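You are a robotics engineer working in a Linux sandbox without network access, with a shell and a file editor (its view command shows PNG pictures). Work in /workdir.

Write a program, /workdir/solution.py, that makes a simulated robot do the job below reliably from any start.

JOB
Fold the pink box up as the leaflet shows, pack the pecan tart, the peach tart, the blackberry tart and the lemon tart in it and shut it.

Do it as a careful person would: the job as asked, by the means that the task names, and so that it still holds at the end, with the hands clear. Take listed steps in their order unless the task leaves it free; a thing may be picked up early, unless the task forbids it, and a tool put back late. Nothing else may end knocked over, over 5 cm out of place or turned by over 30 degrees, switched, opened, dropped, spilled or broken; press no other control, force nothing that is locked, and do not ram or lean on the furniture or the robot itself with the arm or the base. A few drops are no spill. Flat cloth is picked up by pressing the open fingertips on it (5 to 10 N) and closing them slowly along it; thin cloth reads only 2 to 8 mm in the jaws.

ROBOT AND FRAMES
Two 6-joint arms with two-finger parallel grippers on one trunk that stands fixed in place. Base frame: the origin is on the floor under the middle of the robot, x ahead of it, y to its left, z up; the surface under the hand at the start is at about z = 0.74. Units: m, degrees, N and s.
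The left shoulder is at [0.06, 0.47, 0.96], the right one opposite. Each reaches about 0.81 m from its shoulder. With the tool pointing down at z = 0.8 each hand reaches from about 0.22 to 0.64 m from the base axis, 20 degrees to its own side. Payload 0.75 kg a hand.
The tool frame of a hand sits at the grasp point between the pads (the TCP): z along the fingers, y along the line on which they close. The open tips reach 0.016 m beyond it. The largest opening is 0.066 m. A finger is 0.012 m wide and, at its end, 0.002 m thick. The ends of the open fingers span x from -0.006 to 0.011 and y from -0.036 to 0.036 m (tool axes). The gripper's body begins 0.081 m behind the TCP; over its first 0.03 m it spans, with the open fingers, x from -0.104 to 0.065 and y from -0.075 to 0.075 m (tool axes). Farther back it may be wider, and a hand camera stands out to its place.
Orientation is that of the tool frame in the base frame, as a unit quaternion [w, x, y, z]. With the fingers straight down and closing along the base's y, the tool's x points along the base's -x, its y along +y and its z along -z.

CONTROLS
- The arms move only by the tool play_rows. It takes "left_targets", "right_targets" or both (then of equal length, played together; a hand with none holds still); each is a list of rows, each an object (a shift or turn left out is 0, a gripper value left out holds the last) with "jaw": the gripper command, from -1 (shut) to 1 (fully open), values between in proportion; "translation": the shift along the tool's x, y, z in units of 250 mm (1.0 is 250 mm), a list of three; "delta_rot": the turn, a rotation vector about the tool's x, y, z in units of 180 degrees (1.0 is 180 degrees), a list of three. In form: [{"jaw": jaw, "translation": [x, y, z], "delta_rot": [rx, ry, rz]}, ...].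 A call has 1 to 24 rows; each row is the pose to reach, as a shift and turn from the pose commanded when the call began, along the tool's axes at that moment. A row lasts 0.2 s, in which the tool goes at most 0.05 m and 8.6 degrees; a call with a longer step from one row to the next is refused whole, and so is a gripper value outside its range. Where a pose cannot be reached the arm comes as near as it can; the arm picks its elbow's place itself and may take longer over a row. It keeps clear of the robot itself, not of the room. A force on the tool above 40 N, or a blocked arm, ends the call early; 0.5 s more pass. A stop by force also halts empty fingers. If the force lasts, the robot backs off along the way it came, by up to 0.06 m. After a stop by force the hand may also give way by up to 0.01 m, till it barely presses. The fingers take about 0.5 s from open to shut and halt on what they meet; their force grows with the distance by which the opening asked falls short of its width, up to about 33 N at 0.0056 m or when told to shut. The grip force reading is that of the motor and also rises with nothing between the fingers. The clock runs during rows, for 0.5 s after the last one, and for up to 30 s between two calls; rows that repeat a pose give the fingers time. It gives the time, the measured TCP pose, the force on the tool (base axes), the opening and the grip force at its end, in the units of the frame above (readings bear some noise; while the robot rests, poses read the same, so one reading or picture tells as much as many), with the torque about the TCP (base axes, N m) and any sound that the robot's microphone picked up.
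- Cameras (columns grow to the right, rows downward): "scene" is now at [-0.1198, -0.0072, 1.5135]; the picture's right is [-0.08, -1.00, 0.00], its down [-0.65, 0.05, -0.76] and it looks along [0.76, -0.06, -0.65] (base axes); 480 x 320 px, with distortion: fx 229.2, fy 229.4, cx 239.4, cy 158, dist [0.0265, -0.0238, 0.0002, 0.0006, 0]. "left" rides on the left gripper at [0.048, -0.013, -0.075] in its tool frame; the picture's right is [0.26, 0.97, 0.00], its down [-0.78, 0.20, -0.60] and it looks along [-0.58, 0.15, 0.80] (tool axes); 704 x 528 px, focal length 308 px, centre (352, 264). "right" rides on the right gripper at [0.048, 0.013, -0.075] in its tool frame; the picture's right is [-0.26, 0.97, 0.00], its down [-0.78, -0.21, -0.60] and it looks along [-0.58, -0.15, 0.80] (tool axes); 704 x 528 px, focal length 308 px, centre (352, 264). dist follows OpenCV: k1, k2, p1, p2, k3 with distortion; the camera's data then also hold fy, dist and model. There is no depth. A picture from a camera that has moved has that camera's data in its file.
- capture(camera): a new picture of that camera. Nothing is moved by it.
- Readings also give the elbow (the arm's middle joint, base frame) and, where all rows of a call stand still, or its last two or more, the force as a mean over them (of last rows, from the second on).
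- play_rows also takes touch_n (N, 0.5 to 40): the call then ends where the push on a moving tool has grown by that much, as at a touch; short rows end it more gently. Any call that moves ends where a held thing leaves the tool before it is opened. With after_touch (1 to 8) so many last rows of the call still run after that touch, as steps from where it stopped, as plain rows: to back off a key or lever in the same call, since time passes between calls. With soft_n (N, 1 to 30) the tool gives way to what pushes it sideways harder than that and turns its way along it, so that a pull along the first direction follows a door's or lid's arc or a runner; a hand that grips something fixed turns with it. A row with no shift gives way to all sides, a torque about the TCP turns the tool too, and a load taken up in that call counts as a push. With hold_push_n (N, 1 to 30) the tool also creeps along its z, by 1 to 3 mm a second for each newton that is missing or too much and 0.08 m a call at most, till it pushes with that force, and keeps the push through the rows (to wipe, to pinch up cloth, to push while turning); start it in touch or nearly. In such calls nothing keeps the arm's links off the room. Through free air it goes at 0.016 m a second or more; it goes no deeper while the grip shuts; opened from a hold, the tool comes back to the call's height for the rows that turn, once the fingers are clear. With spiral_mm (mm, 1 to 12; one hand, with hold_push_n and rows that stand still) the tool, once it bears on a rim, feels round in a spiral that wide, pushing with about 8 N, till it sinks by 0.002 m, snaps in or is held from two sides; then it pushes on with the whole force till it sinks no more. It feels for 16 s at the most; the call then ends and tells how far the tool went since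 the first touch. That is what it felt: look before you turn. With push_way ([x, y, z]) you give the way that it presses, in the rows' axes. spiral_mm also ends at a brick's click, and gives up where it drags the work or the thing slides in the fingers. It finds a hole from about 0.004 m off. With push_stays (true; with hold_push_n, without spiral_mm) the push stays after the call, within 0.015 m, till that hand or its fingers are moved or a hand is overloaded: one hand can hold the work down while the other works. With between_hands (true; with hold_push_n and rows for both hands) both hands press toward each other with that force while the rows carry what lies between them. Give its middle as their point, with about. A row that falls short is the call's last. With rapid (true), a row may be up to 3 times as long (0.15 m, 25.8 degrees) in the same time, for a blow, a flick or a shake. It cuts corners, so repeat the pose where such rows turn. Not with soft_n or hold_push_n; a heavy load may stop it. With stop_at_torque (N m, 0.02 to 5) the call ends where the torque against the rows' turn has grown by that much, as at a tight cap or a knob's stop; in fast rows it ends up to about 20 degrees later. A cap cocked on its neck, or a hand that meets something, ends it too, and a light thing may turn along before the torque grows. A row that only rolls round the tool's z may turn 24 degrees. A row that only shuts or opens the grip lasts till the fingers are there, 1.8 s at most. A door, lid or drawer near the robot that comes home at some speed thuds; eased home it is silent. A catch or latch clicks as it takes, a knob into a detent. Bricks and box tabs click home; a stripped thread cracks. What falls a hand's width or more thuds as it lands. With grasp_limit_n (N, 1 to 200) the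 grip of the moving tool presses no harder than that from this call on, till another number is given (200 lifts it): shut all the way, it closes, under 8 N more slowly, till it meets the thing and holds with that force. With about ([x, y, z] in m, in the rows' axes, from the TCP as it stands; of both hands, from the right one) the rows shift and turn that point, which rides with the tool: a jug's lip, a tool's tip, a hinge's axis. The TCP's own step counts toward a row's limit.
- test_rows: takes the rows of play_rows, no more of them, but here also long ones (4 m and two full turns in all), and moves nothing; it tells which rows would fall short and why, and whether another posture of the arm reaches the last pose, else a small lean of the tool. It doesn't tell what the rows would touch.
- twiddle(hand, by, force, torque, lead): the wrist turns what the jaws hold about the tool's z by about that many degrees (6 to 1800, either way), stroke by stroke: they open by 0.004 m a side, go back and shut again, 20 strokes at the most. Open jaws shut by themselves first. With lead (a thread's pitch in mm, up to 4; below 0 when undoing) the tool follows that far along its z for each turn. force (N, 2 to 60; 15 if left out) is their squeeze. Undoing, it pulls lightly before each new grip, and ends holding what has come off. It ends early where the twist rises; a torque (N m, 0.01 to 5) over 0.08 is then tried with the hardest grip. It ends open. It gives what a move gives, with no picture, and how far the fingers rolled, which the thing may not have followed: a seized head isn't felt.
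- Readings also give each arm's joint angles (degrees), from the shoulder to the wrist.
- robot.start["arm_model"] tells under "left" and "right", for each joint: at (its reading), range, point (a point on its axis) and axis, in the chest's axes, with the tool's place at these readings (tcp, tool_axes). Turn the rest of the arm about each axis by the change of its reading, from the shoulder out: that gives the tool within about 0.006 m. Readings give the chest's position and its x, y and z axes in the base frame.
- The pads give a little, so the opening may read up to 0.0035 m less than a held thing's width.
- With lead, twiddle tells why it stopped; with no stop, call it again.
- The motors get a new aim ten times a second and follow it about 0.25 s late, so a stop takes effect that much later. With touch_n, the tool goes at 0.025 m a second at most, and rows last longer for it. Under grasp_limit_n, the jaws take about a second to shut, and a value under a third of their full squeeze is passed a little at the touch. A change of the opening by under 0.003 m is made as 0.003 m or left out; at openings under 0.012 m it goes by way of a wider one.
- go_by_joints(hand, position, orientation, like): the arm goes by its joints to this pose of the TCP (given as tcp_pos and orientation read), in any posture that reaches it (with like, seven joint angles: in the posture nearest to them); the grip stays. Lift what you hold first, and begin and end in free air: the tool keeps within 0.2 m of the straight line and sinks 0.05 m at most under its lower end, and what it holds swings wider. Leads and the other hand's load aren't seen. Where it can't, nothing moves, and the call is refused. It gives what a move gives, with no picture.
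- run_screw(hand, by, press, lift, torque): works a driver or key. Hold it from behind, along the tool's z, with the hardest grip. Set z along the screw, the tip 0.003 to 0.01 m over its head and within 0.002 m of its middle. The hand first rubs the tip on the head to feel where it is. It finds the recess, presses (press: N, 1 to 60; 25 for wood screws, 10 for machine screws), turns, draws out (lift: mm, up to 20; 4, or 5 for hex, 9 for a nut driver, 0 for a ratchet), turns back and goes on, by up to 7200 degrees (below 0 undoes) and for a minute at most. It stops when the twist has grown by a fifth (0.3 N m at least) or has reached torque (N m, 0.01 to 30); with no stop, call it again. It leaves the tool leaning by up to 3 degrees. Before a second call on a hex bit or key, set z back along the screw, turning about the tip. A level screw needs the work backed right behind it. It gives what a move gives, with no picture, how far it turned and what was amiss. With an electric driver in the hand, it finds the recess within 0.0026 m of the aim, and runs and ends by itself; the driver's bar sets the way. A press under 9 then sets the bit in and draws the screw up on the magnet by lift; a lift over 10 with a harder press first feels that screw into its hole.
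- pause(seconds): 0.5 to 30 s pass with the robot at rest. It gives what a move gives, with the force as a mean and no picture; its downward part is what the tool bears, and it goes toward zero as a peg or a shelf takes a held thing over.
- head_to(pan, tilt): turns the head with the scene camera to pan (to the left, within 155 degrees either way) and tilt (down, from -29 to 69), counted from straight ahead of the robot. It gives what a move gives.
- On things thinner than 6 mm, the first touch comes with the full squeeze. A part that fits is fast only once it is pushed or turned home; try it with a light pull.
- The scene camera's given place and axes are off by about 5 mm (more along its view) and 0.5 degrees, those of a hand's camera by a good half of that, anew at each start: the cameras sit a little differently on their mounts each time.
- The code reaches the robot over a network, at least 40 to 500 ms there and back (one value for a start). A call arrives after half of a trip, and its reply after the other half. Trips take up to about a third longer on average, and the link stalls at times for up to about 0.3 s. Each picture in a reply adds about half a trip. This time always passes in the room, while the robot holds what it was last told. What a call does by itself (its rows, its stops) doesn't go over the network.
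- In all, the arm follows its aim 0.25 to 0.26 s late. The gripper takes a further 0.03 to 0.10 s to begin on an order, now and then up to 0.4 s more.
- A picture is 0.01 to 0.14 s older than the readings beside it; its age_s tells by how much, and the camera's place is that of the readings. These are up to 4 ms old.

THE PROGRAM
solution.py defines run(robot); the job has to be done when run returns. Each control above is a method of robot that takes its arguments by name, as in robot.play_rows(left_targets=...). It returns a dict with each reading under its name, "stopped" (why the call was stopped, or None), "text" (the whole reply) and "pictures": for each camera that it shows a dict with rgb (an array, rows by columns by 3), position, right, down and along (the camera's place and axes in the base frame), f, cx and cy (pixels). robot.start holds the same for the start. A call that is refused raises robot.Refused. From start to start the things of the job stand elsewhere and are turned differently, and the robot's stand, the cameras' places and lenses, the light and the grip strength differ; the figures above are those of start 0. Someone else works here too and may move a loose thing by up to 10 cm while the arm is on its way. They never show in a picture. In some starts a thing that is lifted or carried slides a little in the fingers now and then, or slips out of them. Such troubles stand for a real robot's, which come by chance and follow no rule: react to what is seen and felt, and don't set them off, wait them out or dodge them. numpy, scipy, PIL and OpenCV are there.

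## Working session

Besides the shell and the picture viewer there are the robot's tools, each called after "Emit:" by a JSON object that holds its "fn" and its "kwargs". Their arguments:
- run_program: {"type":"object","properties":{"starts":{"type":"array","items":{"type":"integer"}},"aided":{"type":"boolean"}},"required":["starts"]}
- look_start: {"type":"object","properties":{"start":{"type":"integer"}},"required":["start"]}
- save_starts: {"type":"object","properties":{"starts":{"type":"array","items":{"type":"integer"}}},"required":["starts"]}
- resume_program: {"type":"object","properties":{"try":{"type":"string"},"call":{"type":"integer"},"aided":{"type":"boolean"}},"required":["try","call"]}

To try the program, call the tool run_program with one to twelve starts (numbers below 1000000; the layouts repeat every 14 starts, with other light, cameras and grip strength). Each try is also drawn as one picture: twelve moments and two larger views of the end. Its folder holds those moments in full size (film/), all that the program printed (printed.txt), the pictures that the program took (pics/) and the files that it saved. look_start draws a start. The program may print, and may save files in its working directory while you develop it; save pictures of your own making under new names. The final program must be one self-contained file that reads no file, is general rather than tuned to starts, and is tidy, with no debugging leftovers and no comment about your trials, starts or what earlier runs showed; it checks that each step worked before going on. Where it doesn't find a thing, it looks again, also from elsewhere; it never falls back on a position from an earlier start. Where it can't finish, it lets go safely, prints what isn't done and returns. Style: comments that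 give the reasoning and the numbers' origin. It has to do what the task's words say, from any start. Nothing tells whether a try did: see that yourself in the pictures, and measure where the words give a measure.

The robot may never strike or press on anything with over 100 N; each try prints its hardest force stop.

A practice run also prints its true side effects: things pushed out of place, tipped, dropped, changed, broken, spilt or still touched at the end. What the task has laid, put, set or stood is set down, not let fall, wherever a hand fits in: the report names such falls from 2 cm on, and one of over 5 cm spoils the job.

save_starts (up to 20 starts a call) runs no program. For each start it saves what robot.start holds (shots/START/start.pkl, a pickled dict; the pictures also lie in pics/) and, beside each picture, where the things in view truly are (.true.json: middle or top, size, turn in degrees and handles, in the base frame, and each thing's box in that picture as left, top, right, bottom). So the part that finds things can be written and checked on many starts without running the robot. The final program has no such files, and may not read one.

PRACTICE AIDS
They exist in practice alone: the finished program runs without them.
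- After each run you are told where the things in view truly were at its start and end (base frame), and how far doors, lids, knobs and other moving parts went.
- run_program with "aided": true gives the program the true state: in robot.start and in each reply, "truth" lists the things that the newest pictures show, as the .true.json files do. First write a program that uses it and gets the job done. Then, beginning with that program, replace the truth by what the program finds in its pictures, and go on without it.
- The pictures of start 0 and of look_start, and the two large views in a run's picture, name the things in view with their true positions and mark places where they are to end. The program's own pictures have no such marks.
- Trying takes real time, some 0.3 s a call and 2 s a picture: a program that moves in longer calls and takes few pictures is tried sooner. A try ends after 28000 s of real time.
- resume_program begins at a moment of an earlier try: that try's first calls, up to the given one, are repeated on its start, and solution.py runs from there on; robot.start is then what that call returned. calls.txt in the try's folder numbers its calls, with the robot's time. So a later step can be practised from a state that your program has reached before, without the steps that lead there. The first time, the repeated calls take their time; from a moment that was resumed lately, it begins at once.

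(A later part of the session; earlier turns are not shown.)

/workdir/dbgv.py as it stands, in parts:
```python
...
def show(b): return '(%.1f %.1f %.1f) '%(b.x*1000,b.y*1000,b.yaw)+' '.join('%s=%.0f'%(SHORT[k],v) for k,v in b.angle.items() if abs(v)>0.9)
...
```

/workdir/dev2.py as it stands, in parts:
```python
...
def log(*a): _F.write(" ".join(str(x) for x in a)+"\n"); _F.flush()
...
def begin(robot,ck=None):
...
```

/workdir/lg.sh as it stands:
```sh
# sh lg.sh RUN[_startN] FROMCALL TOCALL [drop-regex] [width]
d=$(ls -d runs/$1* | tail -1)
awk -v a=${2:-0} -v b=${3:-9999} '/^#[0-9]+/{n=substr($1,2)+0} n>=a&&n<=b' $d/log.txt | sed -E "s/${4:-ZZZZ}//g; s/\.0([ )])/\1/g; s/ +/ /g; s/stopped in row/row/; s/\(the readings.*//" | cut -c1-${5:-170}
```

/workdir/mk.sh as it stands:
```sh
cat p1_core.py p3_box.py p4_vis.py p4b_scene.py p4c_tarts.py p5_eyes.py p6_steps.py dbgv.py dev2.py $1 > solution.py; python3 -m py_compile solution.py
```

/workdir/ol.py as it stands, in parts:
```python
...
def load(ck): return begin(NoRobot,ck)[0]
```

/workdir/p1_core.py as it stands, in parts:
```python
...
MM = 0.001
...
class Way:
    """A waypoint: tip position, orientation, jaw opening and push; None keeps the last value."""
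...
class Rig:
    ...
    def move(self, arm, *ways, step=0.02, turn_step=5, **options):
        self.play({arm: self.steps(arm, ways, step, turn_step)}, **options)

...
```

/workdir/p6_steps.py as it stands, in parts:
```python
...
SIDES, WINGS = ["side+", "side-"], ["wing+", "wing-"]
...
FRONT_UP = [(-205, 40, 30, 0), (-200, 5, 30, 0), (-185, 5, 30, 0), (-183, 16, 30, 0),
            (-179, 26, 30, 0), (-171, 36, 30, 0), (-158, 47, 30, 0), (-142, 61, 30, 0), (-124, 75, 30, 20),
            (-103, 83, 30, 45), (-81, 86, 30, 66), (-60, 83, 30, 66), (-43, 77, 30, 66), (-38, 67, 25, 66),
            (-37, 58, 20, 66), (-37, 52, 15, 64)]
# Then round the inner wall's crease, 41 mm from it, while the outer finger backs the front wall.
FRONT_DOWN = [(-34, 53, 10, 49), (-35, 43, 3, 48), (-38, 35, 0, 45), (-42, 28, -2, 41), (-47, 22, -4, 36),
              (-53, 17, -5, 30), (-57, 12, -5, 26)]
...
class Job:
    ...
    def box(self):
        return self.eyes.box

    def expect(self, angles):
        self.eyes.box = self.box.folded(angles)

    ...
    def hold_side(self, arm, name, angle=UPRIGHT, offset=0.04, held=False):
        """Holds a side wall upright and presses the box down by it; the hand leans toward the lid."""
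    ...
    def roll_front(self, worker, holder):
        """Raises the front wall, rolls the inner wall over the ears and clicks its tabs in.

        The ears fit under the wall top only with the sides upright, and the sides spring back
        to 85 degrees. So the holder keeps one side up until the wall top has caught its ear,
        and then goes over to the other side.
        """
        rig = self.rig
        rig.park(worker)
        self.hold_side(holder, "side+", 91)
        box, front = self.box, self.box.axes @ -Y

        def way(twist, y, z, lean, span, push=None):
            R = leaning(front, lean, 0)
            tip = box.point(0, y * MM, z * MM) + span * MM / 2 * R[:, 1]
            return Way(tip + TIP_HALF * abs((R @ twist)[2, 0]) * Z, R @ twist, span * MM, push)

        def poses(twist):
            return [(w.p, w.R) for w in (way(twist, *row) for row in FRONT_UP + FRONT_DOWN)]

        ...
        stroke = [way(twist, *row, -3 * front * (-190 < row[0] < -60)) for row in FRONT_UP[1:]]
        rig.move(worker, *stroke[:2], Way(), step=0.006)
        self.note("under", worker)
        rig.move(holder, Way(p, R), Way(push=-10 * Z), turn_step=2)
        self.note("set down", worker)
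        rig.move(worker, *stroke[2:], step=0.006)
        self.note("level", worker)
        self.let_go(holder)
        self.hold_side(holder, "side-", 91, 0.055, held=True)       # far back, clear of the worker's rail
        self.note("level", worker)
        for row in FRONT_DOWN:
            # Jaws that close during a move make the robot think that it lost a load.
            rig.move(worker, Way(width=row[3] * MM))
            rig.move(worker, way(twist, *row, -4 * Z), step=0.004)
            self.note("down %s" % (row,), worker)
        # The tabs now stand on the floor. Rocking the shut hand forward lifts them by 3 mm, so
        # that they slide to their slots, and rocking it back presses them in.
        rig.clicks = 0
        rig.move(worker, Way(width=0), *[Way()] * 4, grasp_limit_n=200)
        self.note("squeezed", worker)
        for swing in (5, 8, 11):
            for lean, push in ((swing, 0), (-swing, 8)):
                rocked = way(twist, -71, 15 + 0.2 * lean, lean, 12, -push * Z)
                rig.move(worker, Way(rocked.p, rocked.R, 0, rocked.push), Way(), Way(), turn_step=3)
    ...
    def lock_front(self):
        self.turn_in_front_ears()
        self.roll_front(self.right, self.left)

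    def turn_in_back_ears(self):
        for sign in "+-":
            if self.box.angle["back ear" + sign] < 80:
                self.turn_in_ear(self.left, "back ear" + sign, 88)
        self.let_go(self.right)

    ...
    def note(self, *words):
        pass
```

```bash
cd /workdir; sh lg.sh 089_start71 240 302 'BE[+-]=-?[0-9]+' 190 | grep -v "^LOOK.*FAILED" | cut -c1-190; cat p5_eyes.py
```

```text
#255 grip L e[-1. -0.8 0.2] F[ 5 -7 0] w1.8 (429 30 3) S+=86 S-=85 FE+=84 FE-=85 FW=52 WT=33 IW=71
#256 carried L e[-2.3 -1.7 0.2] F[ 4 -9 1] w1.8 (430 45 1) S+=86 S-=86 FE+=84 FE-=85 FW=52 WT=33 IW=71
LOOK41 (428.7 41.2 0) S+=87 S-=82 sup 204/251 sd 0.4 0.4 | true (430 46 1) S+=86 S-=81
LOOK42 (429 41.1 0.2) sup 82/89 sd | true (430 46 1) 
#266 grip L e[1.1 1.1 1. ] F[-2 2 3] w1.8 (431 45 1) S+=90 S-=81 FE+=88 FE-=85 FW=51
#269 tipped L e[0.8 0.2 1.1] F[ 9 -5 0] w1.8 (431 46 1) S+=91 S-=79 FE+=88 FE-=85 FW=51 BW=2 LID=1 TILT4 z0.748
#270 under R e[-4.4 8.1 0.5] F[-5 -2 2] w0 (430 46 0) S+=91 S-=79 FE+=88 FE-=85 FW=51 BW=2 LID=1 TILT4 z0.748
#271 set down R e[-4.2 8.2 0.5] F[-5 -3 2] w0 (431 47 1) S+=91 S-=79 FE+=88 FE-=85 FW=51
#273 level R e[ 3. 2.1 13.3] F[ -9 -11 16] w66 (432 48 1) S+=91 S-=79 FE+=89 FE-=85 FW=68
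#278 grip L e[2.3 0. 1.3] F[0 0 0] w1.8 (433 60 1) S+=86 S-=90 FE+=84 FE-=87 FW=51
#279 level R e[0.7 1.3 0.4] F[-3 -2 2] w66 (433 60 1) S+=86 S-=90 FE+=84 FE-=87 FW=51
 STOP 280 row 1 (right hand): the held thing left the tool; the commanded pose is now the measured one
 resync F [-0.9, -1.9, -1.2] [2.5 2.8 9.3]
#281 down (-34, 53, 10, 49) R e[ 2. -6.6 -4.2] F[-6 -9 -1] w46.7 (434 61 0) S+=84 S-=91 FE+=85 FE-=88 FW=63 TILT1 z0.743
#283 down (-35, 43, 3, 48) R e[ 1.5 -3.2 -1. ] F[ -6 -10 2] w48 (435 62 1) S+=84 S-=90 FE+=85 FE-=88 FW=65
 STOP 284 row 1 (right hand): the held thing left the tool; the commanded pose is now the measured one
 resync F [0.5, 0.3, -1.1] [2.2 2.7 9.4]
#285 down (-38, 35, 0, 45) R e[ 5.8 -4.3 1.3] F[ -7 -12 4] w43.5 (438 66 1) S+=84 S-=90 FE+=84 FE-=88 FW=61
#287 down (-42, 28, -2, 41) R e[ 6.8 -3. 5.7] F[ -5 -10 9] w43.7 (439 66 1) S+=84 S-=90 FE+=84 FE-=88 FW=59
#289 down (-47, 22, -4, 36) R e[ 8.1 -4.9 7.3] F[ -8 -15 10] w43.5 (440 67 1) S+=84 S-=90 FE+=84 FE-=88 FW=52
#291 down (-53, 17, -5, 30) R e[ 8.8 -1.3 12.2] F[ -5 -10 13] w43.5 (440 68 1) S+=84 S-=90 FE+=84 FE-=88 FW=52
#293 down (-57, 12, -5, 26) R e[ 9. -1.2 15.3] F[ 1 0 18] w43.2 (440 68 1) S+=86 S-=90 FE+=84 FE-=87 FW=49
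#294 squeezed R e[ 9.1 -1.3 15.2] F[ 0 -2 17] w43.2 (440 68 1) S+=86 S-=90 FE+=84 FE-=87 FW=49
#295 rock 5 R e[ 8.5 -2. 7.3] F[6 7 0] w43.2 (440 68 1) S+=86 S-=90 FE+=82 FE-=86 FW=35
#296 rock -5 R e[ 7.9 -3. 7.2] F[ -6 -11 12] w42.5 (439 67 1) S+=90 S-=90 FE+=89 FE-=89 FW=39
#297 rock 8 R e[ 8.5 -5. 5.5] F[7 6 0] w41 (439 67 1) S+=86 S-=90 FE+=83 FE-=86 FW=32
#298 rock -8 R e[15.1 -9. 10.5] F[ -4 -11 20] w16.5 (442 72 3) S+=86 S-=90 FE+=83 FE-=87 FW=42
#299 rock 11 R e[13.6 4.1 22.8] F[7 6 6] w3.5 (442 71 3) S+=85 S-=90 FE+=86 FE-=88 FW=65
#300 rock -11 R e[11.6 13.1 27.9] F[-2 -7 21] w4.3 (441 70 2) S+=84 S-=90 FE+=88 FE-=89 FW=81
#301 upright R e[11.4 7.7 25.3] F[ 5 5 16] w4 (441 70 2) S+=84 S-=90 FE+=87 FE-=89 FW=72
TROUBLE #301 : the inner wall's tabs did not click @ lock_front roll_front
#302 state (441 70 2) S+=84 S-=90 FE+=87 FE-=89 FW=72
 anchor 304 left [ 4.9 -1.6 7.6]
 anchor 306 right [-2. 3.1 7.5]
LOOK43 (438.8 67.6 1.8) sup 100/110 sd | true (441 70 2) 
LOOK48 (439.2 66.3 2) sup 94/116 sd | true (441 70 2) 


# How far a hand's camera may be from where it is reckoned (m, rad), before and after calibration.
ROUGH_SLACK = np.repeat([0.008, 0.05], 3)
FINE_SLACK = np.repeat([0.001, 0.004], 3)


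class Eyes:
    """Takes pictures, calibrates the arms by them and keeps track of the box."""

    def __init__(self, rig):
        self.rig = rig
        self.box = None
        self.tarts = []                        # (kind, middle of its crust)
        self.leaflet = self.tray = None        # each a point on the table and axes
        self.lid_loose = False                 # the lid was swung, and may stand at any height
        rig.things = lambda: np.vstack([self.things(box) for box in self.cases()])
        rig.room = self.leaflet_room
        self.blank, self.nominal, self.slack = {}, {}, {}
        for arm in rig.arms:
            view = View(rig.reply["pictures"][arm.name], arm.name)
            p, R = rig.read_tcp(arm)
            self.blank[arm] = view
            self.nominal[arm] = R.T @ (view.t - p) - TIP, R.T @ view.R
            self.slack[arm] = ROUGH_SLACK
        self.mount = dict(self.nominal)

    def cases(self):
        """The ways in which the box may be folded."""
        if not self.lid_loose:
            return [self.box]
        return [self.box.folded({"back wall": wall, "lid": lid, "flap": flap})
                for wall, lid, flap in ((89, 92, 88), (85, 55, 60), (55, 50, 60), (35, 15, 60))]

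    def things(self, box):
        """Points on the tarts, and on those parts of a box that stand up."""
        points = [centre + TART_RADIUS * CIRCLE[::2] for _, centre in self.tarts] + [np.zeros((0, 3))]
        if box:
            Rs, ts = panel_frames(box)
            edges = (np.einsum("nij,nj->ni", Rs[EDGE_PANEL], EDGE_PLACE) + ts[EDGE_PANEL])[::2]
            R, t = box.frames()["lid"]
            points += [edges, t + np.array(list(product((-0.036, 0, 0.036), (0.17, 0.21, 0.25), [0]))) @ R.T]
        points = np.vstack(points)
        return points[points[:, 2] > TABLE + 0.012]

    def leaflet_room(self, points):
        """How far the points are from the leaflet: an A3 sheet that leans back by 25 degrees."""
        foot, axes = self.leaflet
        x, y, z = ((points - foot) @ axes).T
        return np.max([z * sin(25) - x * cos(25), abs(y) - LEAFLET_HALF - 0.02, z - 0.28], axis=0).min()

    def tray_room(self, points):
        """How far the points are, seen from above, from the baking sheet and from the tarts."""
        middle, axes = self.tray
        return min([(abs((points - middle) @ axes)[:, :2].max(1) - 0.095).min()]
                   + [np.linalg.norm((points - centre)[:, :2], axis=1).min() - 0.03 for _, centre in self.tarts
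                      if np.linalg.norm(centre - self.box.point(0, 0, 0)) > 0.075])

    def camera(self, arm, p, R):
        """The place and axes of a hand's camera when the fingertips have this pose."""
        place, axes = self.mount[arm]
        return p + R @ place, R @ axes

    def snap(self, arm):
        picture = self.rig.robot.capture(camera=arm.name)["pictures"][arm.name]
        view = View(picture, arm.name).placed(*self.camera(arm, *self.rig.where(arm)))
        view.arm, view.slack, view.joints = arm, self.slack[arm], self.rig.read_joints(arm)
        return self.masked(view, self.rig.other(arm))

    @staticmethod
    def masked(view, arm):
        """The view without the part that this arm's hand covers."""
        p, R = arm.pose()
        view.clear = view.clear.copy()
        for points in (finger_points(arm.width + 0.006), HAND_BODY):
            pixels, depth = view.project(p + points @ R.T)
            if (depth > 0.03).sum() > 2:
                cv2.fillConvexPoly(view.clear, cv2.convexHull(pixels[depth > 0.03].astype("i4")), 0)
        return view

    def viewpoints(self, arm, target, distance, height):
        """Reachable hand poses that put the target in the part of the picture clear of the fingers."""
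        place, axes = self.mount[arm]
        ray = unit(axes @ vec(0, -0.33, 1))
        other = self.rig.other(arm)
        busy, things = other.outline(other.q), self.rig.things()
        poses = []
        for lean, headings in ((0, [0]), (20, range(0, 360, 45)), (38, range(0, 360, 45))):
            for heading in headings:
                sight = turn(Z, heading) @ vec(sin(lean), 0, -cos(lean))
                for roll in range(0, 360, 45):
                    R = turn(sight, roll) @ hand_axes(sight, Y) @ hand_axes(ray, Y).T
                    p = target - distance * sight - R @ place
                    low = (p + np.vstack([HAND_BODY, 0.035 * Y, -0.035 * Y]) @ R.T)[:, 2].min()
                    if (low > TABLE + height and hand_room(things, p, R, OPENING) > 0.02
                            and self.rig.margin(arm, [(p, R)], busy, things) > 8):
                        poses.append((p, R))
        return poses

    def aim(self, arm, target, creases=(), distance=0.2, avoid=(), boxes=()):
        """Goes to the viewpoint that tells the most, at little travel and unlike those to avoid.

        boxes are other ways in which the box may be folded.
        """
        doubt, height = {**POSE_DOUBT, **dict.fromkeys(creases, 10.0)}, 0.08

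        def worth(pose):
            q = arm.ik(*pose)
            view = self.masked(self.blank[arm].placed(*self.camera(arm, *pose)), self.rig.other(arm))
            view.slack = FINE_SLACK
            novelty = min([np.linalg.norm(q - old) for old in avoid] + [1.5])
            gain = min(promise(view, box, doubt) for box in (*self.cases(), *boxes))
            return gain - 0.5 * np.linalg.norm(q - arm.q) + 3 * novelty

        poses = self.viewpoints(arm, target, distance, height) or self.viewpoints(arm, target, 0.3, height)
        if not poses:
            raise Trouble("no place to look from")
        self.rig.travel(arm, *max(poses, key=worth), OPENING, height)

    def survey(self, arm):
        """Pictures of the flat blank from four unlike postures, each with its camera fitted to it."""
        self.rig.park(self.rig.other(arm))
        spots = sorted((self.box.point(0, y, 0) for y in (-0.08, 0, 0.1, 0.2)),
                       key=lambda spot: np.linalg.norm(spot - arm.shoulder))
        views = []
        for rank in (1, 0, 2 if arm is self.rig.left else 1, 0):
            self.aim(arm, spots[rank], avoid=[view.joints + arm.zero for view in views])
            view = self.snap(arm)
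            view.slack = ROUGH_SLACK
            view = fit_camera(view, self.box)
            if borne_out([view], self.box, None, 60):
                views.append(view)
        if len(views) < 3:
            raise Trouble("the box is not where it was seen")
        return views

    def calibrate(self):
        """Solves for the joints' zero errors, the cameras' mounts and the blank's place."""
        arms, box = self.rig.arms, self.box
        views = {arm: self.survey(arm) for arm in arms}
        self.locate()
        if box.distance(self.box) > 0.012:
            raise Moved("the blank was moved between two pictures")
        outlines = [Outline(view, box).search(2) for arm in arms for view in views[arm]]
        corners = {arm: np.median([tip_corners(view, arm.name) for view in views[arm]], axis=0) for arm in arms}
        # Zero errors are under a degree at the arm and some degrees at the wrist; then the mount.
        per_arm = np.r_[np.radians([0.7, 0.7, 0.7, 3, 3, 3]), [0.003] * 3, [0.005] * 3]
        spread = np.r_[per_arm, per_arm, 0.03, 0.03, 8]
        zeros = {}

        def misfits(x):
            errors, v = [x], x * spread
            for arm, part in zip(arms, v[:24].reshape(2, 12)):
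                place, axes = self.nominal[arm]
                zeros[arm], self.mount[arm] = part[:6], (place + part[6:9], rot(part[9:]) @ axes)
                tips = views[arm][0].placed(*self.mount[arm]).project(TIP_CORNERS - TIP)[0]
                errors.append(((tips - corners[arm]) / 0.4).ravel())
            self.box = changed(box, dict(zip(POSE_DOUBT, v[24:])))
            frames = panel_frames(self.box)
            for o in outlines:
                t, R = self.camera(o.view.arm, *o.view.arm.fk(o.view.joints + zeros[o.view.arm]))
                errors.append(o.misfit(frames, np.r_[t - o.view.t, rotvec(R @ o.view.R.T)]) * o.clarity / 4)
            return errors

        errors = misfits(least_squares(lambda x: np.concatenate(misfits(x)), np.zeros(len(spread)), loss="soft_l1").x)
        self.note("calibration", [round(float(4 * e.std()), 1) for e in errors[3:]], "prior", abs(errors[0]).max().round(1))
        # Edges that were rightly found fit to about a pixel.
        if max(4 * e.std() for e in errors[3:]) > 3:
            raise Trouble("the pictures of the box don't agree")
        for arm in arms:
            arm.q, arm.zero = arm.q + zeros[arm] - arm.zero, zeros[arm]
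            self.slack[arm] = FINE_SLACK

    def note(self, *words):
        pass

    def overview(self):
        """The scene camera's picture, with both arms out of its way."""
        for arm in self.rig.arms:
            self.rig.park(arm)
        return View(self.rig.robot.capture(camera="scene")["pictures"]["scene"])

    def find_things(self):
        view = self.overview()
        box, box_score = find_box(view, Box(0.425, 0.15, 0), np.arange(-180, 180, 5), vec(0.225, 0.45))
        *self.leaflet, leaflet_score = find_leaflet(view, box)
        *self.tray, tray_score = find_tray(view)
        self.note("scores", box_score, leaflet_score, tray_score, self.leaflet[0], self.tray[0])
        # What is really there stands out from its surroundings by more than their scatter.
        if min(box_score, leaflet_score, tray_score) < 0.8:
            raise Trouble("the box, the leaflet or the baking sheet is not to be seen")
        self.box = box
        spots = rectangle(-0.043, 0.043, -0.043, 0.043, 0) + (CRUST - TABLE) * Z
        self.tarts = [(None, self.tray[0] + self.tray[1] @ spot) for spot in spots]

    def locate(self):
        """Finds the box again, to about a centimetre, when the hands' cameras have lost it."""
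        view, yaws = self.overview(), self.box.yaw + np.arange(-40, 41, 5)
        self.box = max((find_box(view, box, yaws, 0.13) for box in self.cases()), key=lambda found: found[1])[0]

    def glance(self, arm, creases=()):
        """Measures the box's place and the named creases from where the hand is; tells whether it could."""
        view = self.snap(arm)
        creases = list(dict.fromkeys([*creases, *["back wall", "lid"] * self.lid_loose]))
        for _ in range(2):
            box, self.views, self.doubt = best_fit([measure([view], case, creases) for case in self.cases()])
            if not borne_out(self.views, box, None, 25):
                return False
            unsure = [name for name in creases if not borne_out(self.views, box, carried_by(name), 8)]
            self.box = box.folded({name: self.box.angle[name] for name in unsure})
            if not unsure:
                self.lid_loose = False
                return True
        return False

    def look(self, arm, creases=(), distances=(0.2, 0.2, 0.28, 0.28)):
        """The same from a viewpoint chosen for it, and from others if that one won't do."""
        target = np.mean([self.box.middle(name) for name in ("floor", *creases, *creases)], axis=0)
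        tried, boxes = [], []
        for distance in distances:
            self.aim(arm, target, creases, distance, tried, boxes)
            if self.glance(arm, creases):
                return
            # A flap that doesn't show is most likely edge-on to the camera.
            tried, boxes = tried + [arm.q], [self.box.edge_on(creases, self.views[0].t)]
        raise Trouble("the box is not as it should be")

    def follow(self, arm, creases=()):
        """Measures the box after a move that may have left it far from where it was expected."""
        if not self.glance(arm, creases):
            try:
                self.look(arm, creases, distances=(0.22,))
            except Trouble:
                self.locate()
                self.look(arm, creases)

    def review(self, arm):
        """Measures the box's place, and all flaps that stand up as far as two more pictures show them."""
        self.follow(arm)
        creases, tried = [name for name in CREASES if self.box.middle(name)[2] > TABLE + CARD], []
        for _ in range(2 * bool(creases)):
            self.aim(arm, self.box.point(0, 0.05, 0.02), creases, 0.25, tried)
            self.glance(arm, creases)
            tried.append(arm.q)

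    def spot_tarts(self, arm, middle, reach):
        """Notes the tarts that the hand's camera shows round middle, and forgets those that are gone."""
        view = self.snap(arm)
        middle = vec(*middle[:2], CRUST)
        found = find_tarts(view, self.box, middle, reach)

        def replaced(centre):
            in_sight = view.shows(*view.project(centre + 0.03 * CIRCLE)).mean() > 0.8
            return (in_sight and abs(centre - middle).max() < reach
                    or any(np.linalg.norm(centre - new) < 0.045 for _, new in found))

        self.tarts = [tart for tart in self.tarts if not replaced(tart[1])] + found
        return found

    def search_tarts(self, arm, middle, distance=0.26):
        """The same from the nearest viewpoint over middle."""
        poses = self.viewpoints(arm, vec(*middle[:2], CRUST), distance, 0.06)
        if poses:
            pose = min(poses, key=lambda pose: np.linalg.norm(arm.ik(*pose) - arm.q) + 4 * pose[1][2, 2])
            self.rig.travel(arm, *pose, OPENING)
            self.spot_tarts(arm, middle, 0.14)
```

```bash
cd /workdir; cat e3.py; mkdir -p old/v089; cp p*.py dev2.py old/v089/
python3 - <<'E'
import re
s=open('p6_steps.py').read()
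s=s.replace('''# Then round the inner wall's crease, 41 mm''','''# Of the wall top's two creases, the one that gives first softens and takes all the bend. So the jaws
# close in, the outer tip backing the front wall, until the inner tip presses 15 mm from the top.
FRONT_FLAT = [(-35, 53, 20, 49), (-44, 54, 25, 39), (-53, 54, 30, 30), (-62, 53, 35, 21)]
# Then round the inner wall's crease, 41 mm''')
s=s.replace("for row in FRONT_UP + FRONT_DOWN)]","for row in FRONT_UP + FRONT_FLAT + FRONT_DOWN)]")
s=s.replace('''        for row in FRONT_DOWN:
            # Jaws that close during a move make the robot think that it lost a load.
            rig.move(worker, Way(width=row[3] * MM))
            rig.move(worker, way(twist, *row, -4 * Z), step=0.004)
            self.note("down %s" % (row,), worker)
''','''        def close_in(rows, push):
            for row in rows:
                # Jaws that close during a move make the robot think that it lost a load.
                rig.move(worker, Way(width=row[3] * MM))
                rig.move(worker, way(twist, *row, push), step=0.004)
                self.note("down %s" % (row,), worker)

        close_in(FRONT_FLAT, -4 * Z - 2 * front)
        rig.move(worker, Way(push=-12 * Z - 2 * front), *[Way()] * 8)
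        self.note("flat", worker)
        rig.move(worker, Way(push=-3 * Z), *[way(twist, *row) for row in FRONT_FLAT[-2::-1]], step=0.004)
        self.note("unflat", worker)
        close_in(FRONT_DOWN, -4 * Z)
''')
open('p6_steps.py','w').write(s)
E
cat > e3.py <<'E'
def main(robot):
    x=robot.start['time']
    ck='089_start71/ck_2.pkl' if abs(x-449.2)<3 else '089_start81/ck_2.pkl'
    j,done=begin(robot,ck)
    try: j.lock_front(); j.note('DONE')
    except Trouble as t: j.note(t)
E
sh mk.sh e3.py
```

```text
def main(robot):
    j,done=begin(robot,'082_start2/ck_8.pkl'); work(j,9)
```

Emit:
{"fn": "resume_program", "kwargs": {"try": "089_start71", "call": 192, "aided": true}}

```text
start 71: the program ran to its end; ended at 536 s after 52 calls; force stops 0; side effects: tart box front is still touched; tart box inner is still touched; tart box left side is still touched; picture: runs/090_start71/film.png
truly, at the start (base frame, m): pink box middle [0.434, 0.19, 0.741], turned -159.0 degrees; pecan tart middle [0.645, -0.215, 0.755], turned -143.0 degrees; pink box inside top [0.435, 0.189, 0.743], turned -159.0 degrees; peach tart middle [0.58, -0.264, 0.755], turned -106.0 degrees; blackberry tart middle [0.699, -0.287, 0.755], turned -69.0 degrees; lemon tart middle [0.634, -0.336, 0.755], turned -32.0 degrees; pink box right back ear middle [0.378, 0.054, 0.741], turned to 0.0 degrees (shut 90.0, open 0.0); pink box right side middle [0.339, 0.153, 0.741], turned to -0.0 degrees (shut 90.0, open 0.0); pink box back wall middle [0.473, 0.091, 0.741], turned to -0.0 degrees (shut 90.0, open 0.0); pink box right lid wing middle [0.426, -0.041, 0.741], turned to 0.0 degrees (shut 90.0, open 0.0); pink box lid middle [0.511, -0.004, 0.741], turned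 to 0.0 degrees (shut 90.0, open 0.0); pink box right front ear middle [0.3, 0.253, 0.741], turned to -0.0 degrees (shut 90.0, open 0.0); pink box front wall middle [0.395, 0.29, 0.741], turned to -0.0 degrees (shut 90.0, open 0.0); pink box left back ear middle [0.568, 0.128, 0.741], turned to 0.0 degrees (shut 90.0, open 0.0); pink box left side middle [0.529, 0.228, 0.741], turned to -0.0 degrees (shut 90.0, open 0.0); pink box wall top middle [0.384, 0.317, 0.741], turned to -0.0 degrees (shut 90.0, open 0.0)
truly, at the end (base frame, m): pink box middle [0.432, 0.05, 0.742], turned 0.0 degrees; pecan tart middle [0.645, -0.215, 0.755], turned -143.0 degrees; pink box inside top [0.432, 0.051, 0.743], turned 0.0 degrees; peach tart middle [0.58, -0.264, 0.755], turned -106.0 degrees; blackberry tart middle [0.699, -0.287, 0.755], turned -69.0 degrees; lemon tart middle [0.634, -0.336, 0.755], turned -32.0 degrees; pink box front wall middle [0.432, -0.032, 0.767], turned to 90.5 degrees (shut 90.0, open 0.0); pink box inner wall middle [0.432, -0.026, 0.771], turned to 119.8 degrees (shut 90.0, open 0.0); pink box wall top middle [0.432, -0.028, 0.794], turned to 59.7 degrees (shut 90.0, open 0.0); pink box left front ear middle [0.385, -0.028, 0.767], turned to 89.9 degrees (shut 90.0, open 0.0); pink box left back ear middle [0.356, 0.157, 0.767], turned to 0.2 degrees (shut 90.0, open 0.0); pink box left side middle [0.356, 0.05, 0.768], turned to 90.2 degrees (shut 90.0, open 0.0); pink box back wall middle [0.433, 0.157, 0.742], turned to -0.0 degrees (shut 90.0, open 0.0); pink box right side middle [0.509, 0.049, 0.767], turned to 88.0 degrees (shut 90.0, open 0.0); pink box left lid wing middle [0.341, 0.263, 0.742], turned to 0.2 degrees (shut 90.0, open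 0.0); pink box right back ear middle [0.516, 0.155, 0.767], turned to -12.6 degrees (shut 90.0, open 0.0)
truly, parts that move: pink box right back ear turns from 90 (shut) to 0 (open) degrees: 0 at the start, -30.2 to 0.1 on the way, -12.6 at the end; pink box right side turns from 90 (shut) to 0 (open) degrees: -0 at the start, -0 to 147.7 on the way, 88 at the end; pink box back wall turns from 90 (shut) to 0 (open) degrees: -0 at the start, -1.4 to 2.5 on the way, -0 at the end; pink box right lid wing turns from 90 (shut) to 0 (open) degrees: 0 at the start, 0 to 0.1 on the way, 0.1 at the end; pink box lid turns from 90 (shut) to 0 (open) degrees: 0 at the start, -0.5 to 0.2 on the way, -0 at the end; pink box right front ear turns from 90 (shut) to 0 (open) degrees: -0 at the start, -30.3 to 148.3 on the way, 89.9 at the end; pink box front wall turns from 90 (shut) to 0 (open) degrees: -0 at the start, -0 to 90.9 on the way, 90.5 at the end; pink box left back ear turns from 90 (shut) to 0 (open) degrees: 0 at the start, -13.5 to 0.2 on the way, 0.2 at the end
```

Emit:
{"fn": "resume_program", "kwargs": {"try": "089_start81", "call": 197, "aided": true}}

```text
start 81: the program ran to its end; ended at 556 s after 51 calls; force stops 0; side effects: tart box front is still touched; tart box inner is still touched; picture: runs/091_start81/film.png
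truly, at the start (base frame, m): pink box middle [0.437, 0.082, 0.741], turned -7.0 degrees; pecan tart middle [0.542, -0.351, 0.755], turned 49.0 degrees; pink box inside top [0.437, 0.083, 0.743], turned -7.0 degrees; peach tart middle [0.597, -0.289, 0.755], turned 86.0 degrees; blackberry tart middle [0.475, -0.292, 0.755], turned 123.0 degrees; lemon tart middle [0.529, -0.23, 0.755], turned 160.0 degrees; pink box left side middle [0.335, 0.094, 0.741], turned to -0.0 degrees (shut 90.0, open 0.0); pink box left front ear middle [0.323, -0.013, 0.741], turned to -0.0 degrees (shut 90.0, open 0.0); small baking sheet middle [0.536, -0.291, 0.744], turned 49.0 degrees; pink box front wall middle [0.424, -0.025, 0.741], turned to -0.0 degrees (shut 90.0, open 0.0); pink box wall top middle [0.421, -0.054, 0.741], turned to -0.0 degrees (shut 90.0, open 0.0); pink box inner wall middle [0.417, -0.082, 0.741], turned to 0.0 degrees (shut 90.0, open 0.0); pink box left back ear middle [0.348, 0.2, 0.741], turned to 0.0 degrees (shut 90.0, open 0.0); pink box back wall middle [0.449, 0.188, 0.741], turned to -0.0 degrees (shut 90.0, open 0.0); pink box right side middle [0.538, 0.07, 0.741], turned to -0.0 degrees (shut 90.0, open 0.0); pink box right front ear middle [0.525, -0.037, 0.741], turned to -0.0 degrees (shut 90.0, open 0.0)
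truly, at the end (base frame, m): pink box middle [0.42, 0.051, 0.742], turned 0.0 degrees; pink box inside top [0.42, 0.052, 0.744], turned 0.0 degrees; blackberry tart middle [0.475, -0.292, 0.755], turned 123.0 degrees; lemon tart middle [0.529, -0.23, 0.755], turned 160.0 degrees; pink box inner wall middle [0.42, -0.025, 0.769], turned to 100.5 degrees (shut 90.0, open 0.0); pink box front wall middle [0.42, -0.031, 0.767], turned to 89.7 degrees (shut 90.0, open 0.0); pink box wall top middle [0.42, -0.028, 0.793], turned to 79.9 degrees (shut 90.0, open 0.0); pink box left front ear middle [0.373, -0.028, 0.767], turned to 89.6 degrees (shut 90.0, open 0.0); pink box left back ear middle [0.343, 0.157, 0.769], turned to -1.4 degrees (shut 90.0, open 0.0); pink box right side middle [0.497, 0.051, 0.768], turned to 88.8 degrees (shut 90.0, open 0.0); pink box left side middle [0.344, 0.05, 0.768], turned to 90.6 degrees (shut 90.0, open 0.0); pink box back wall middle [0.42, 0.158, 0.743], turned to -0.9 degrees (shut 90.0, open 0.0); pink box left lid wing middle [0.328, 0.263, 0.742], turned to 0.2 degrees (shut 90.0, open 0.0); pink box right back ear middle [0.5, 0.157, 0.769], turned to -6.0 degrees (shut 90.0, open 0.0); pink box lid middle [0.419, 0.26, 0.742], turned to -0.1 degrees (shut 90.0, open 0.0); pink box right lid wing middle [0.511, 0.263, 0.742], turned to 0.2 degrees (shut 90.0, open 0.0)
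truly, parts that move: pink box left side turns from 90 (shut) to 0 (open) degrees: -0 at the start, -0 to 142.1 on the way, 90.6 at the end; pink box left front ear turns from 90 (shut) to 0 (open) degrees: -0 at the start, -16 to 139.2 on the way, 89.6 at the end; pink box front wall turns from 90 (shut) to 0 (open) degrees: -0 at the start, -0.1 to 91.3 on the way, 89.7 at the end; pink box wall top turns from 90 (shut) to 0 (open) degrees: -0 at the start, -0 to 97.2 on the way, 79.9 at the end; pink box inner wall turns from 90 (shut) to 0 (open) degrees: 0 at the start, 0 to 111.9 on the way, 100.5 at the end; pink box left back ear turns from 90 (shut) to 0 (open) degrees: 0 at the start, -15.9 to 0.2 on the way, -1.4 at the end; pink box back wall turns from 90 (shut) to 0 (open) degrees: -0 at the start, -0.9 to 3.9 on the way, -0.9 at the end; pink box right side turns from 90 (shut) to 0 (open) degrees: -0 at the start, -0 to 145.1 on the way, 88.8 at the end
```

```bash
cd /workdir; sh lg.sh 090 200 300 'B[EW][+-]?=-?[0-9]+' 150; sh lg.sh 091 205 300 'B[EW][+-]?=-?[0-9]+' 150
```

```text
#202 tipped L e[-0.6 2. 0.4] F[10 -4 1] w1.8 (432 47 0) S+=91 FE+=83 FE-=85 TILT5 z0.75
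#203 under R e[-2.9 4.8 -0.3] F[-5 -5 2] w0 (434 51 0) S+=91 FE+=83 FE-=85 TILT5 z0.75
#204 set down R e[-4. 7. -0.1] F[-5 -4 3] w0 (433 52 0) S+=91 FE+=83 FE-=85 FW=8 WT=4 IW=3
#206 level R e[3.9 0.6 5.5] F[-7 -9 6] w65.8 (434 52 0) S+=91 S-=80 FE+=98 FE-=96 FW=91 WT=34 IW=57
#210 grip L e[ 0.5 -0.4 0.3] F[-5 4 4] w1.8 (435 53 0) S+=89 S-=90 FE+=90 FE-=90 FW=90 WT=37 IW=57
#211 level R e[4.1 1.3 4.4] F[-3 -5 4] w66 (435 53 0) S+=89 S-=90 FE+=90 FE-=90 FW=90 WT=37 IW=57
#213 down (-35, 53, 20, 49) R e[0.9 0. 1.2] F[ 8 7 -1] w49 (435 53 0) S+=88 S-=90 FE+=90 FE-=90 FW=89 WT=38 IW=62
#215 down (-44, 54, 25, 39) R e[0.1 1.7 1.2] F[6 6 0] w39.8 (435 53 0) S+=87 S-=90 FE+=89 FE-=89 FW=84 WT=37 IW=65
 STOP 216 row 1 (right hand): the held thing left the tool; the commanded pose is now the measured one
 resync F [-2.5, -2.5, -0.1] [2.6 2.7 9.3]
#217 down (-53, 54, 30, 30) R e[0. 2. 0.3] F[ 7 7 -3] w29.3 (435 53 0) S+=87 S-=90 FE+=89 FE-=89 FW=87 WT=36 IW=73
 STOP 218 row 1 (right hand): the held thing left the tool; the commanded pose is now the measured one
 resync F [-4.0, -3.1, 1.7] [2.7 2.7 9.3]
#219 down (-62, 53, 35, 21) R e[1.5 1.1 0.8] F[6 4 0] w21.5 (437 55 1) S+=86 S-=90 FE+=89 FE-=89 FW=82 WT=28 IW=92
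#220 flat R e[ 1.2 -0. 0.4] F[4 3 5] w21.5 (437 55 1) S+=87 S-=90 FE+=89 FE-=89 FW=81 WT=30 IW=92
#221 unflat R e[ 1.5 -1.1 0.4] F[-5 -7 3] w48.8 (437 54 1) S+=86 S-=90 FE+=89 FE-=90 FW=88 WT=26 IW=77
#223 down (-34, 53, 10, 49) R e[ 1.6 -1.9 -0.4] F[-5 -7 2] w48.8 (437 54 1) S+=86 S-=90 FE+=89 FE-=89 FW=87 WT=27 IW=78
#225 down (-35, 43, 3, 48) R e[ 1.2 -0.6 0.1] F[-6 -8 3] w48.8 (437 54 1) S+=86 S-=90 FE+=90 FE-=90 FW=89 WT=30 IW=88
#227 down (-38, 35, 0, 45) R e[1. 0.5 1.4] F[-6 -9 4] w44.7 (437 54 1) S+=86 S-=90 FE+=89 FE-=89 FW=87 WT=32 IW=97
#229 down (-42, 28, -2, 41) R e[0.2 2.6 1.2] F[-6 -8 3] w40.8 (437 54 0) S+=87 S-=90 FE+=89 FE-=89 FW=87 WT=34 IW=104
#231 down (-47, 22, -4, 36) R e[-1.3 4.8 1.9] F[-7 -8 3] w36 (436 53 0) S+=87 S-=90 FE+=89 FE-=90 FW=88 WT=34 IW=110
#233 down (-53, 17, -5, 30) R e[-1.8 5.1 0.8] F[-6 -8 4] w31.5 (436 53 0) S+=87 S-=90 FE+=90 FE-=90 FW=90 WT=34 IW=119
#235 down (-57, 12, -5, 26) R e[-2.6 6. -0.3] F[1 4 3] w27.5 (435 52 0) S+=87 S-=90 FE+=90 FE-=90 FW=90 WT=34 IW=124
#236 squeezed R e[ 0.1 1.3 -2.4] F[1 0 4] w8.5 (436 54 1) S+=88 S-=90 FE+=90 FE-=90 FW=91 WT=58 IW=122
#237 rock 5 R e[-6. 4.6 -3.3] F[ 8 14 -8] w9 (432 49 0) S+=88 S-=90 FE+=90 FE-=90 FW=90 WT=58 IW=121
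#238 rock -5 R e[-3.8 4.9 -2.1] F[-5 -6 5] w8.3 (434 51 0) S+=88 S-=90 FE+=90 FE-=90 FW=90 WT=60 IW=119 TILT1 z0.742
#239 rock 8 R e[-5.5 4.1 -4.8] F[ 8 13 -7] w9.5 (432 49 0) S+=88 S-=90 FE+=90 FE-=90 FW=90 WT=58 IW=121 TILT1 z0.743
#240 rock -8 R e[-2.5 4.4 -2.4] F[-6 -8 4] w9 (435 50 0) S+=88 S-=90 FE+=90 FE-=90 FW=90 WT=61 IW=118 TILT1 z0.744
#241 rock 11 R e[-5.4 3.6 -5. ] F[ 8 14 -9] w11 (432 48 0) S+=88 S-=90 FE+=90 FE-=90 FW=90 WT=57 IW=121 TILT2 z0.744
#242 rock -11 R e[-1.8 5.4 -0.2] F[ -5 -10 7] w9.2 (436 51 0) S+=88 S-=90 FE+=90 FE-=90 FW=90 WT=61 IW=118 TILT1 z0.744
#243 upright R e[-6.1 5.4 -4.7] F[ 6 11 -1] w8.3 (432 50 0) S+=88 S-=90 FE+=90 FE-=90 FW=90 WT=60 IW=120
TROUBLE #243 : the inner wall's tabs did not click @ lock_front roll_front
#244 state (432 50 0) S+=88 S-=90 FE-=90 FW=90
#206 tipped L e[-1.7 0.1 0.4] F[ 7 -4 -2] w2 (419 49 0) S+=91 FE+=98 FE-=79 TILT4 z0.748
#207 under R e[-0.8 3.7 -0.2] F[-5 -6 3] w0 (421 52 0) S+=91 FE+=98 FE-=79 TILT4 z0.748
#208 set down R e[-2.4 5.5 -0.4] F[-5 -6 2] w0 (421 54 0) S+=91 FE+=98 FE-=79 FW=7 WT=3 IW=3
#210 level R e[3.7 1.4 4.3] F[-6 -8 6] w65.9 (421 54 0) S+=91 S-=83 FE+=113 FE-=98 FW=91 WT=51 IW=39
#215 grip L e[-0.1 -1.6 0.1] F[0 1 2] w2 (422 54 0) S+=84 S-=91 FE+=99 FE-=90 FW=90 WT=55 IW=39
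#216 level R e[4.1 1.4 3. ] F[-2 -3 4] w66.1 (422 54 0) S+=84 S-=91 FE+=99 FE-=90 FW=90 WT=55 IW=39
#218 down (-35, 53, 20, 49) R e[ 1.1 1.3 -0.4] F[ 8 7 -1] w49.1 (422 54 0) S+=84 S-=91 FE+=96 FE-=90 FW=90 WT=58 IW=41
#220 down (-44, 54, 25, 39) R e[-0. 1.4 -0.7] F[ 8 6 -2] w40.1 (422 54 0) S+=84 S-=91 FE+=91 FE-=89 FW=86 WT=59 IW=43
 STOP 221 row 1 (right hand): the held thing left the tool; the commanded pose is now the measured one
 resync F [-1.0, 0.0, 0.9] [2.5 2.8 9.3]
#222 down (-53, 54, 30, 30) R e[ 0.6 1.5 -1. ] F[ 8 6 -3] w28.6 (423 55 0) S+=85 S-=91 FE+=91 FE-=90 FW=87 WT=61 IW=46
#224 down (-62, 53, 35, 21) R e[0.3 2.3 0.6] F[7 5 0] w21.8 (423 55 1) S+=85 S-=91 FE+=90 FE-=90 FW=86 WT=65 IW=42
 STOP 225 row 5 (right hand): the held thing left the tool; the commanded pose is now the measured one
 resync F [-1.8, -2.2, 3.1] [2.7 2.7 9. ]
#226 flat R e[ 0.1 -0.8 -1.5] F[7 6 6] w22.1 (423 55 0) S+=88 S-=91 FE+=89 FE-=90 FW=86 WT=81 IW=36
#227 unflat R e[ 2.3 -3.2 0.1] F[-6 -8 5] w49.3 (423 55 0) S+=85 S-=91 FE+=96 FE-=90 FW=90 WT=63 IW=34
#229 down (-34, 53, 10, 49) R e[ 2.9 -3.6 -0.6] F[-5 -7 4] w49.3 (423 55 0) S+=85 S-=91 FE+=96 FE-=90 FW=90 WT=63 IW=35
#231 down (-35, 43, 3, 48) R e[ 3. -2.7 0.2] F[ -7 -10 4] w49.1 (423 55 0) S+=87 S-=91 FE+=95 FE-=90 FW=90 WT=73 IW=40
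#233 down (-38, 35, 0, 45) R e[ 3. -1. 0.2] F[-6 -9 4] w45.4 (423 55 0) S+=89 S-=91 FE+=94 FE-=90 FW=90 WT=83 IW=42
#235 down (-42, 28, -2, 41) R e[ 1.8 -0.2 0.3] F[-5 -7 4] w41.4 (423 55 0) S+=90 S-=91 FE+=90 FE-=90 FW=88 WT=93 IW=43
#237 down (-47, 22, -4, 36) R e[-0.5 2.3 1.3] F[-6 -9 5] w36.5 (422 54 0) S+=90 S-=91 FE+=90 FE-=90 FW=88 WT=96 IW=47
 STOP 238 row 1 (right hand): the held thing left the tool; the commanded pose is now the measured one
 resync F [5.1, 6.9, 1.5] [2.2 2.9 9.3]
#239 down (-53, 17, -5, 30) R e[-0.5 4.3 4.7] F[-7 -9 5] w28.4 (422 53 0) S+=90 S-=91 FE+=90 FE-=90 FW=89 WT=97 IW=52
#241 down (-57, 12, -5, 26) R e[-1. 4.6 2.7] F[4 8 4] w25.9 (422 54 0) S+=90 S-=91 FE+=90 FE-=90 FW=89 WT=97 IW=62
#242 squeezed R e[-0. 2.9 2. ] F[1 4 6] w16.7 (422 54 1) S+=88 S-=91 FE+=91 FE-=90 FW=90 WT=74 IW=94
#243 rock 5 R e[-3.8 3.4 0.4] F[ 7 13 -7] w9.2 (420 51 0) S+=88 S-=91 FE+=90 FE-=90 FW=90 WT=68 IW=112
#244 rock -5 R e[-3.3 3.3 0.7] F[-5 -8 4] w8.6 (420 52 0) S+=89 S-=91 FE+=90 FE-=90 FW=90 WT=80 IW=101
 TEXT 245 heard: click, click
#245 rock 8 R e[-4.1 3.4 -1.3] F[ 8 13 -6] w10.4 (420 51 -1) S+=89 S-=91 FE+=90 FE-=90 FW=90 WT=78 IW=101
#246 rock -8 R e[-1.9 3.4 -0.3] F[-6 -9 7] w9.2 (421 52 0) S+=89 S-=91 FE+=90 FE-=90 FW=90 WT=80 IW=101
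#247 upright R e[-3. 4.4 -1.6] F[ 8 12 0] w8.5 (420 52 0) S+=89 S-=91 FE+=90 FE-=90 FW=90 WT=80 IW=101
#248 DONE (420 51 0) S+=89 S-=91 FE+=90 FE-=90 FW=90 WT=80 IW=100 TILT1 z0.742
```

```bash
cd /workdir; cp old/v089/p6_steps.py p6_steps.py
python3 - <<'E'
s=open('p6_steps.py').read()
s=s.replace('''        self.hold_side(holder, "side+", 91)
''','''        first, second = sorted(SIDES, key=self.box.angle.get)
        self.hold_side(holder, first, 91)
''')
s=s.replace('''self.hold_side(holder, "side-", 91, 0.055, held=True) ''','''self.hold_side(holder, second, 91, 0.055, held=True)  ''')
open('p6_steps.py','w').write(s)
E
cat > e3.py <<'E'
def main(robot):
    x=robot.start['time']
    ck='089_start71/ck_2.pkl' if abs(x-449.2)<3 else '089_start81/ck_2.pkl'
    j,done=begin(robot,ck)
    log(show(j.box))
    j.expect({'side-':80})
    try: j.lock_front(); j.note('DONE'); j.turn_in_back_ears(); j.note('DONE')
    except Trouble as t: j.note(t)
E
sh mk.sh e3.py
```

```text
(no output)
```

Emit:
{"fn": "resume_program", "kwargs": {"try": "089_start71", "call": 192, "aided": true}}

```text
start 71: the program ran to its end; ended at 562 s after 52 calls; force stops 0; side effects: none; picture: runs/092_start71/film.png
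truly, at the start (base frame, m): pink box middle [0.434, 0.19, 0.741], turned -159.0 degrees; pecan tart middle [0.645, -0.215, 0.755], turned -143.0 degrees; pink box inside top [0.435, 0.189, 0.743], turned -159.0 degrees; peach tart middle [0.58, -0.264, 0.755], turned -106.0 degrees; blackberry tart middle [0.699, -0.287, 0.755], turned -69.0 degrees; lemon tart middle [0.634, -0.336, 0.755], turned -32.0 degrees; pink box right back ear middle [0.378, 0.054, 0.741], turned to 0.0 degrees (shut 90.0, open 0.0); pink box right side middle [0.339, 0.153, 0.741], turned to -0.0 degrees (shut 90.0, open 0.0); pink box back wall middle [0.473, 0.091, 0.741], turned to -0.0 degrees (shut 90.0, open 0.0); pink box right lid wing middle [0.426, -0.041, 0.741], turned to 0.0 degrees (shut 90.0, open 0.0); pink box lid middle [0.511, -0.004, 0.741], turned to 0.0 degrees (shut 90.0, open 0.0); pink box right front ear middle [0.3, 0.253, 0.741], turned to -0.0 degrees (shut 90.0, open 0.0); pink box front wall middle [0.395, 0.29, 0.741], turned to -0.0 degrees (shut 90.0, open 0.0); pink box left back ear middle [0.568, 0.128, 0.741], turned to 0.0 degrees (shut 90.0, open 0.0); pink box left side middle [0.529, 0.228, 0.741], turned to -0.0 degrees (shut 90.0, open 0.0); pink box wall top middle [0.384, 0.317, 0.741], turned to -0.0 degrees (shut 90.0, open 0.0)
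truly, at the end (base frame, m): pink box middle [0.441, 0.042, 0.742], turned 1.0 degrees; pecan tart middle [0.645, -0.215, 0.755], turned -143.0 degrees; pink box inside top [0.441, 0.044, 0.743], turned 1.0 degrees; peach tart middle [0.58, -0.264, 0.755], turned -106.0 degrees; blackberry tart middle [0.699, -0.287, 0.755], turned -69.0 degrees; lemon tart middle [0.634, -0.336, 0.755], turned -32.0 degrees; pink box wall top middle [0.442, -0.036, 0.793], turned to 80.7 degrees (shut 90.0, open 0.0); pink box inner wall middle [0.442, -0.032, 0.768], turned to 98.4 degrees (shut 90.0, open 0.0); pink box front wall middle [0.442, -0.039, 0.767], turned to 89.5 degrees (shut 90.0, open 0.0); pink box left front ear middle [0.395, -0.037, 0.768], turned to 89.6 degrees (shut 90.0, open 0.0); pink box left side middle [0.364, 0.041, 0.767], turned to 88.8 degrees (shut 90.0, open 0.0); pink box left back ear middle [0.392, 0.123, 0.768], turned to 83.2 degrees (shut 90.0, open 0.0); pink box right side middle [0.517, 0.043, 0.767], turned to 91.4 degrees (shut 90.0, open 0.0); pink box back wall middle [0.44, 0.15, 0.742], turned to -0.1 degrees (shut 90.0, open 0.0); pink box right back ear middle [0.488, 0.125, 0.766], turned to 82.0 degrees (shut 90.0, open 0.0); pink box left lid wing middle [0.347, 0.254, 0.742], turned to 0.2 degrees (shut 90.0, open 0.0)
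truly, parts that move: pink box right back ear turns from 90 (shut) to 0 (open) degrees: 0 at the start, -12.7 to 145.8 on the way, 82 at the end; pink box right side turns from 90 (shut) to 0 (open) degrees: -0 at the start, -0 to 91.6 on the way, 91.4 at the end; pink box back wall turns from 90 (shut) to 0 (open) degrees: -0 at the start, -0.2 to 2.3 on the way, -0.1 at the end; pink box right lid wing turns from 90 (shut) to 0 (open) degrees: 0 at the start, 0 to 0.1 on the way, 0.1 at the end; pink box lid turns from 90 (shut) to 0 (open) degrees: 0 at the start, -0.1 to 2.7 on the way, 0.1 at the end; pink box right front ear turns from 90 (shut) to 0 (open) degrees: -0 at the start, -0 to 97.9 on the way, 89.6 at the end; pink box front wall turns from 90 (shut) to 0 (open) degrees: -0 at the start, -0 to 90.7 on the way, 89.5 at the end; pink box left back ear turns from 90 (shut) to 0 (open) degrees: 0 at the start, 0 to 147.3 on the way, 83.2 at the end
```

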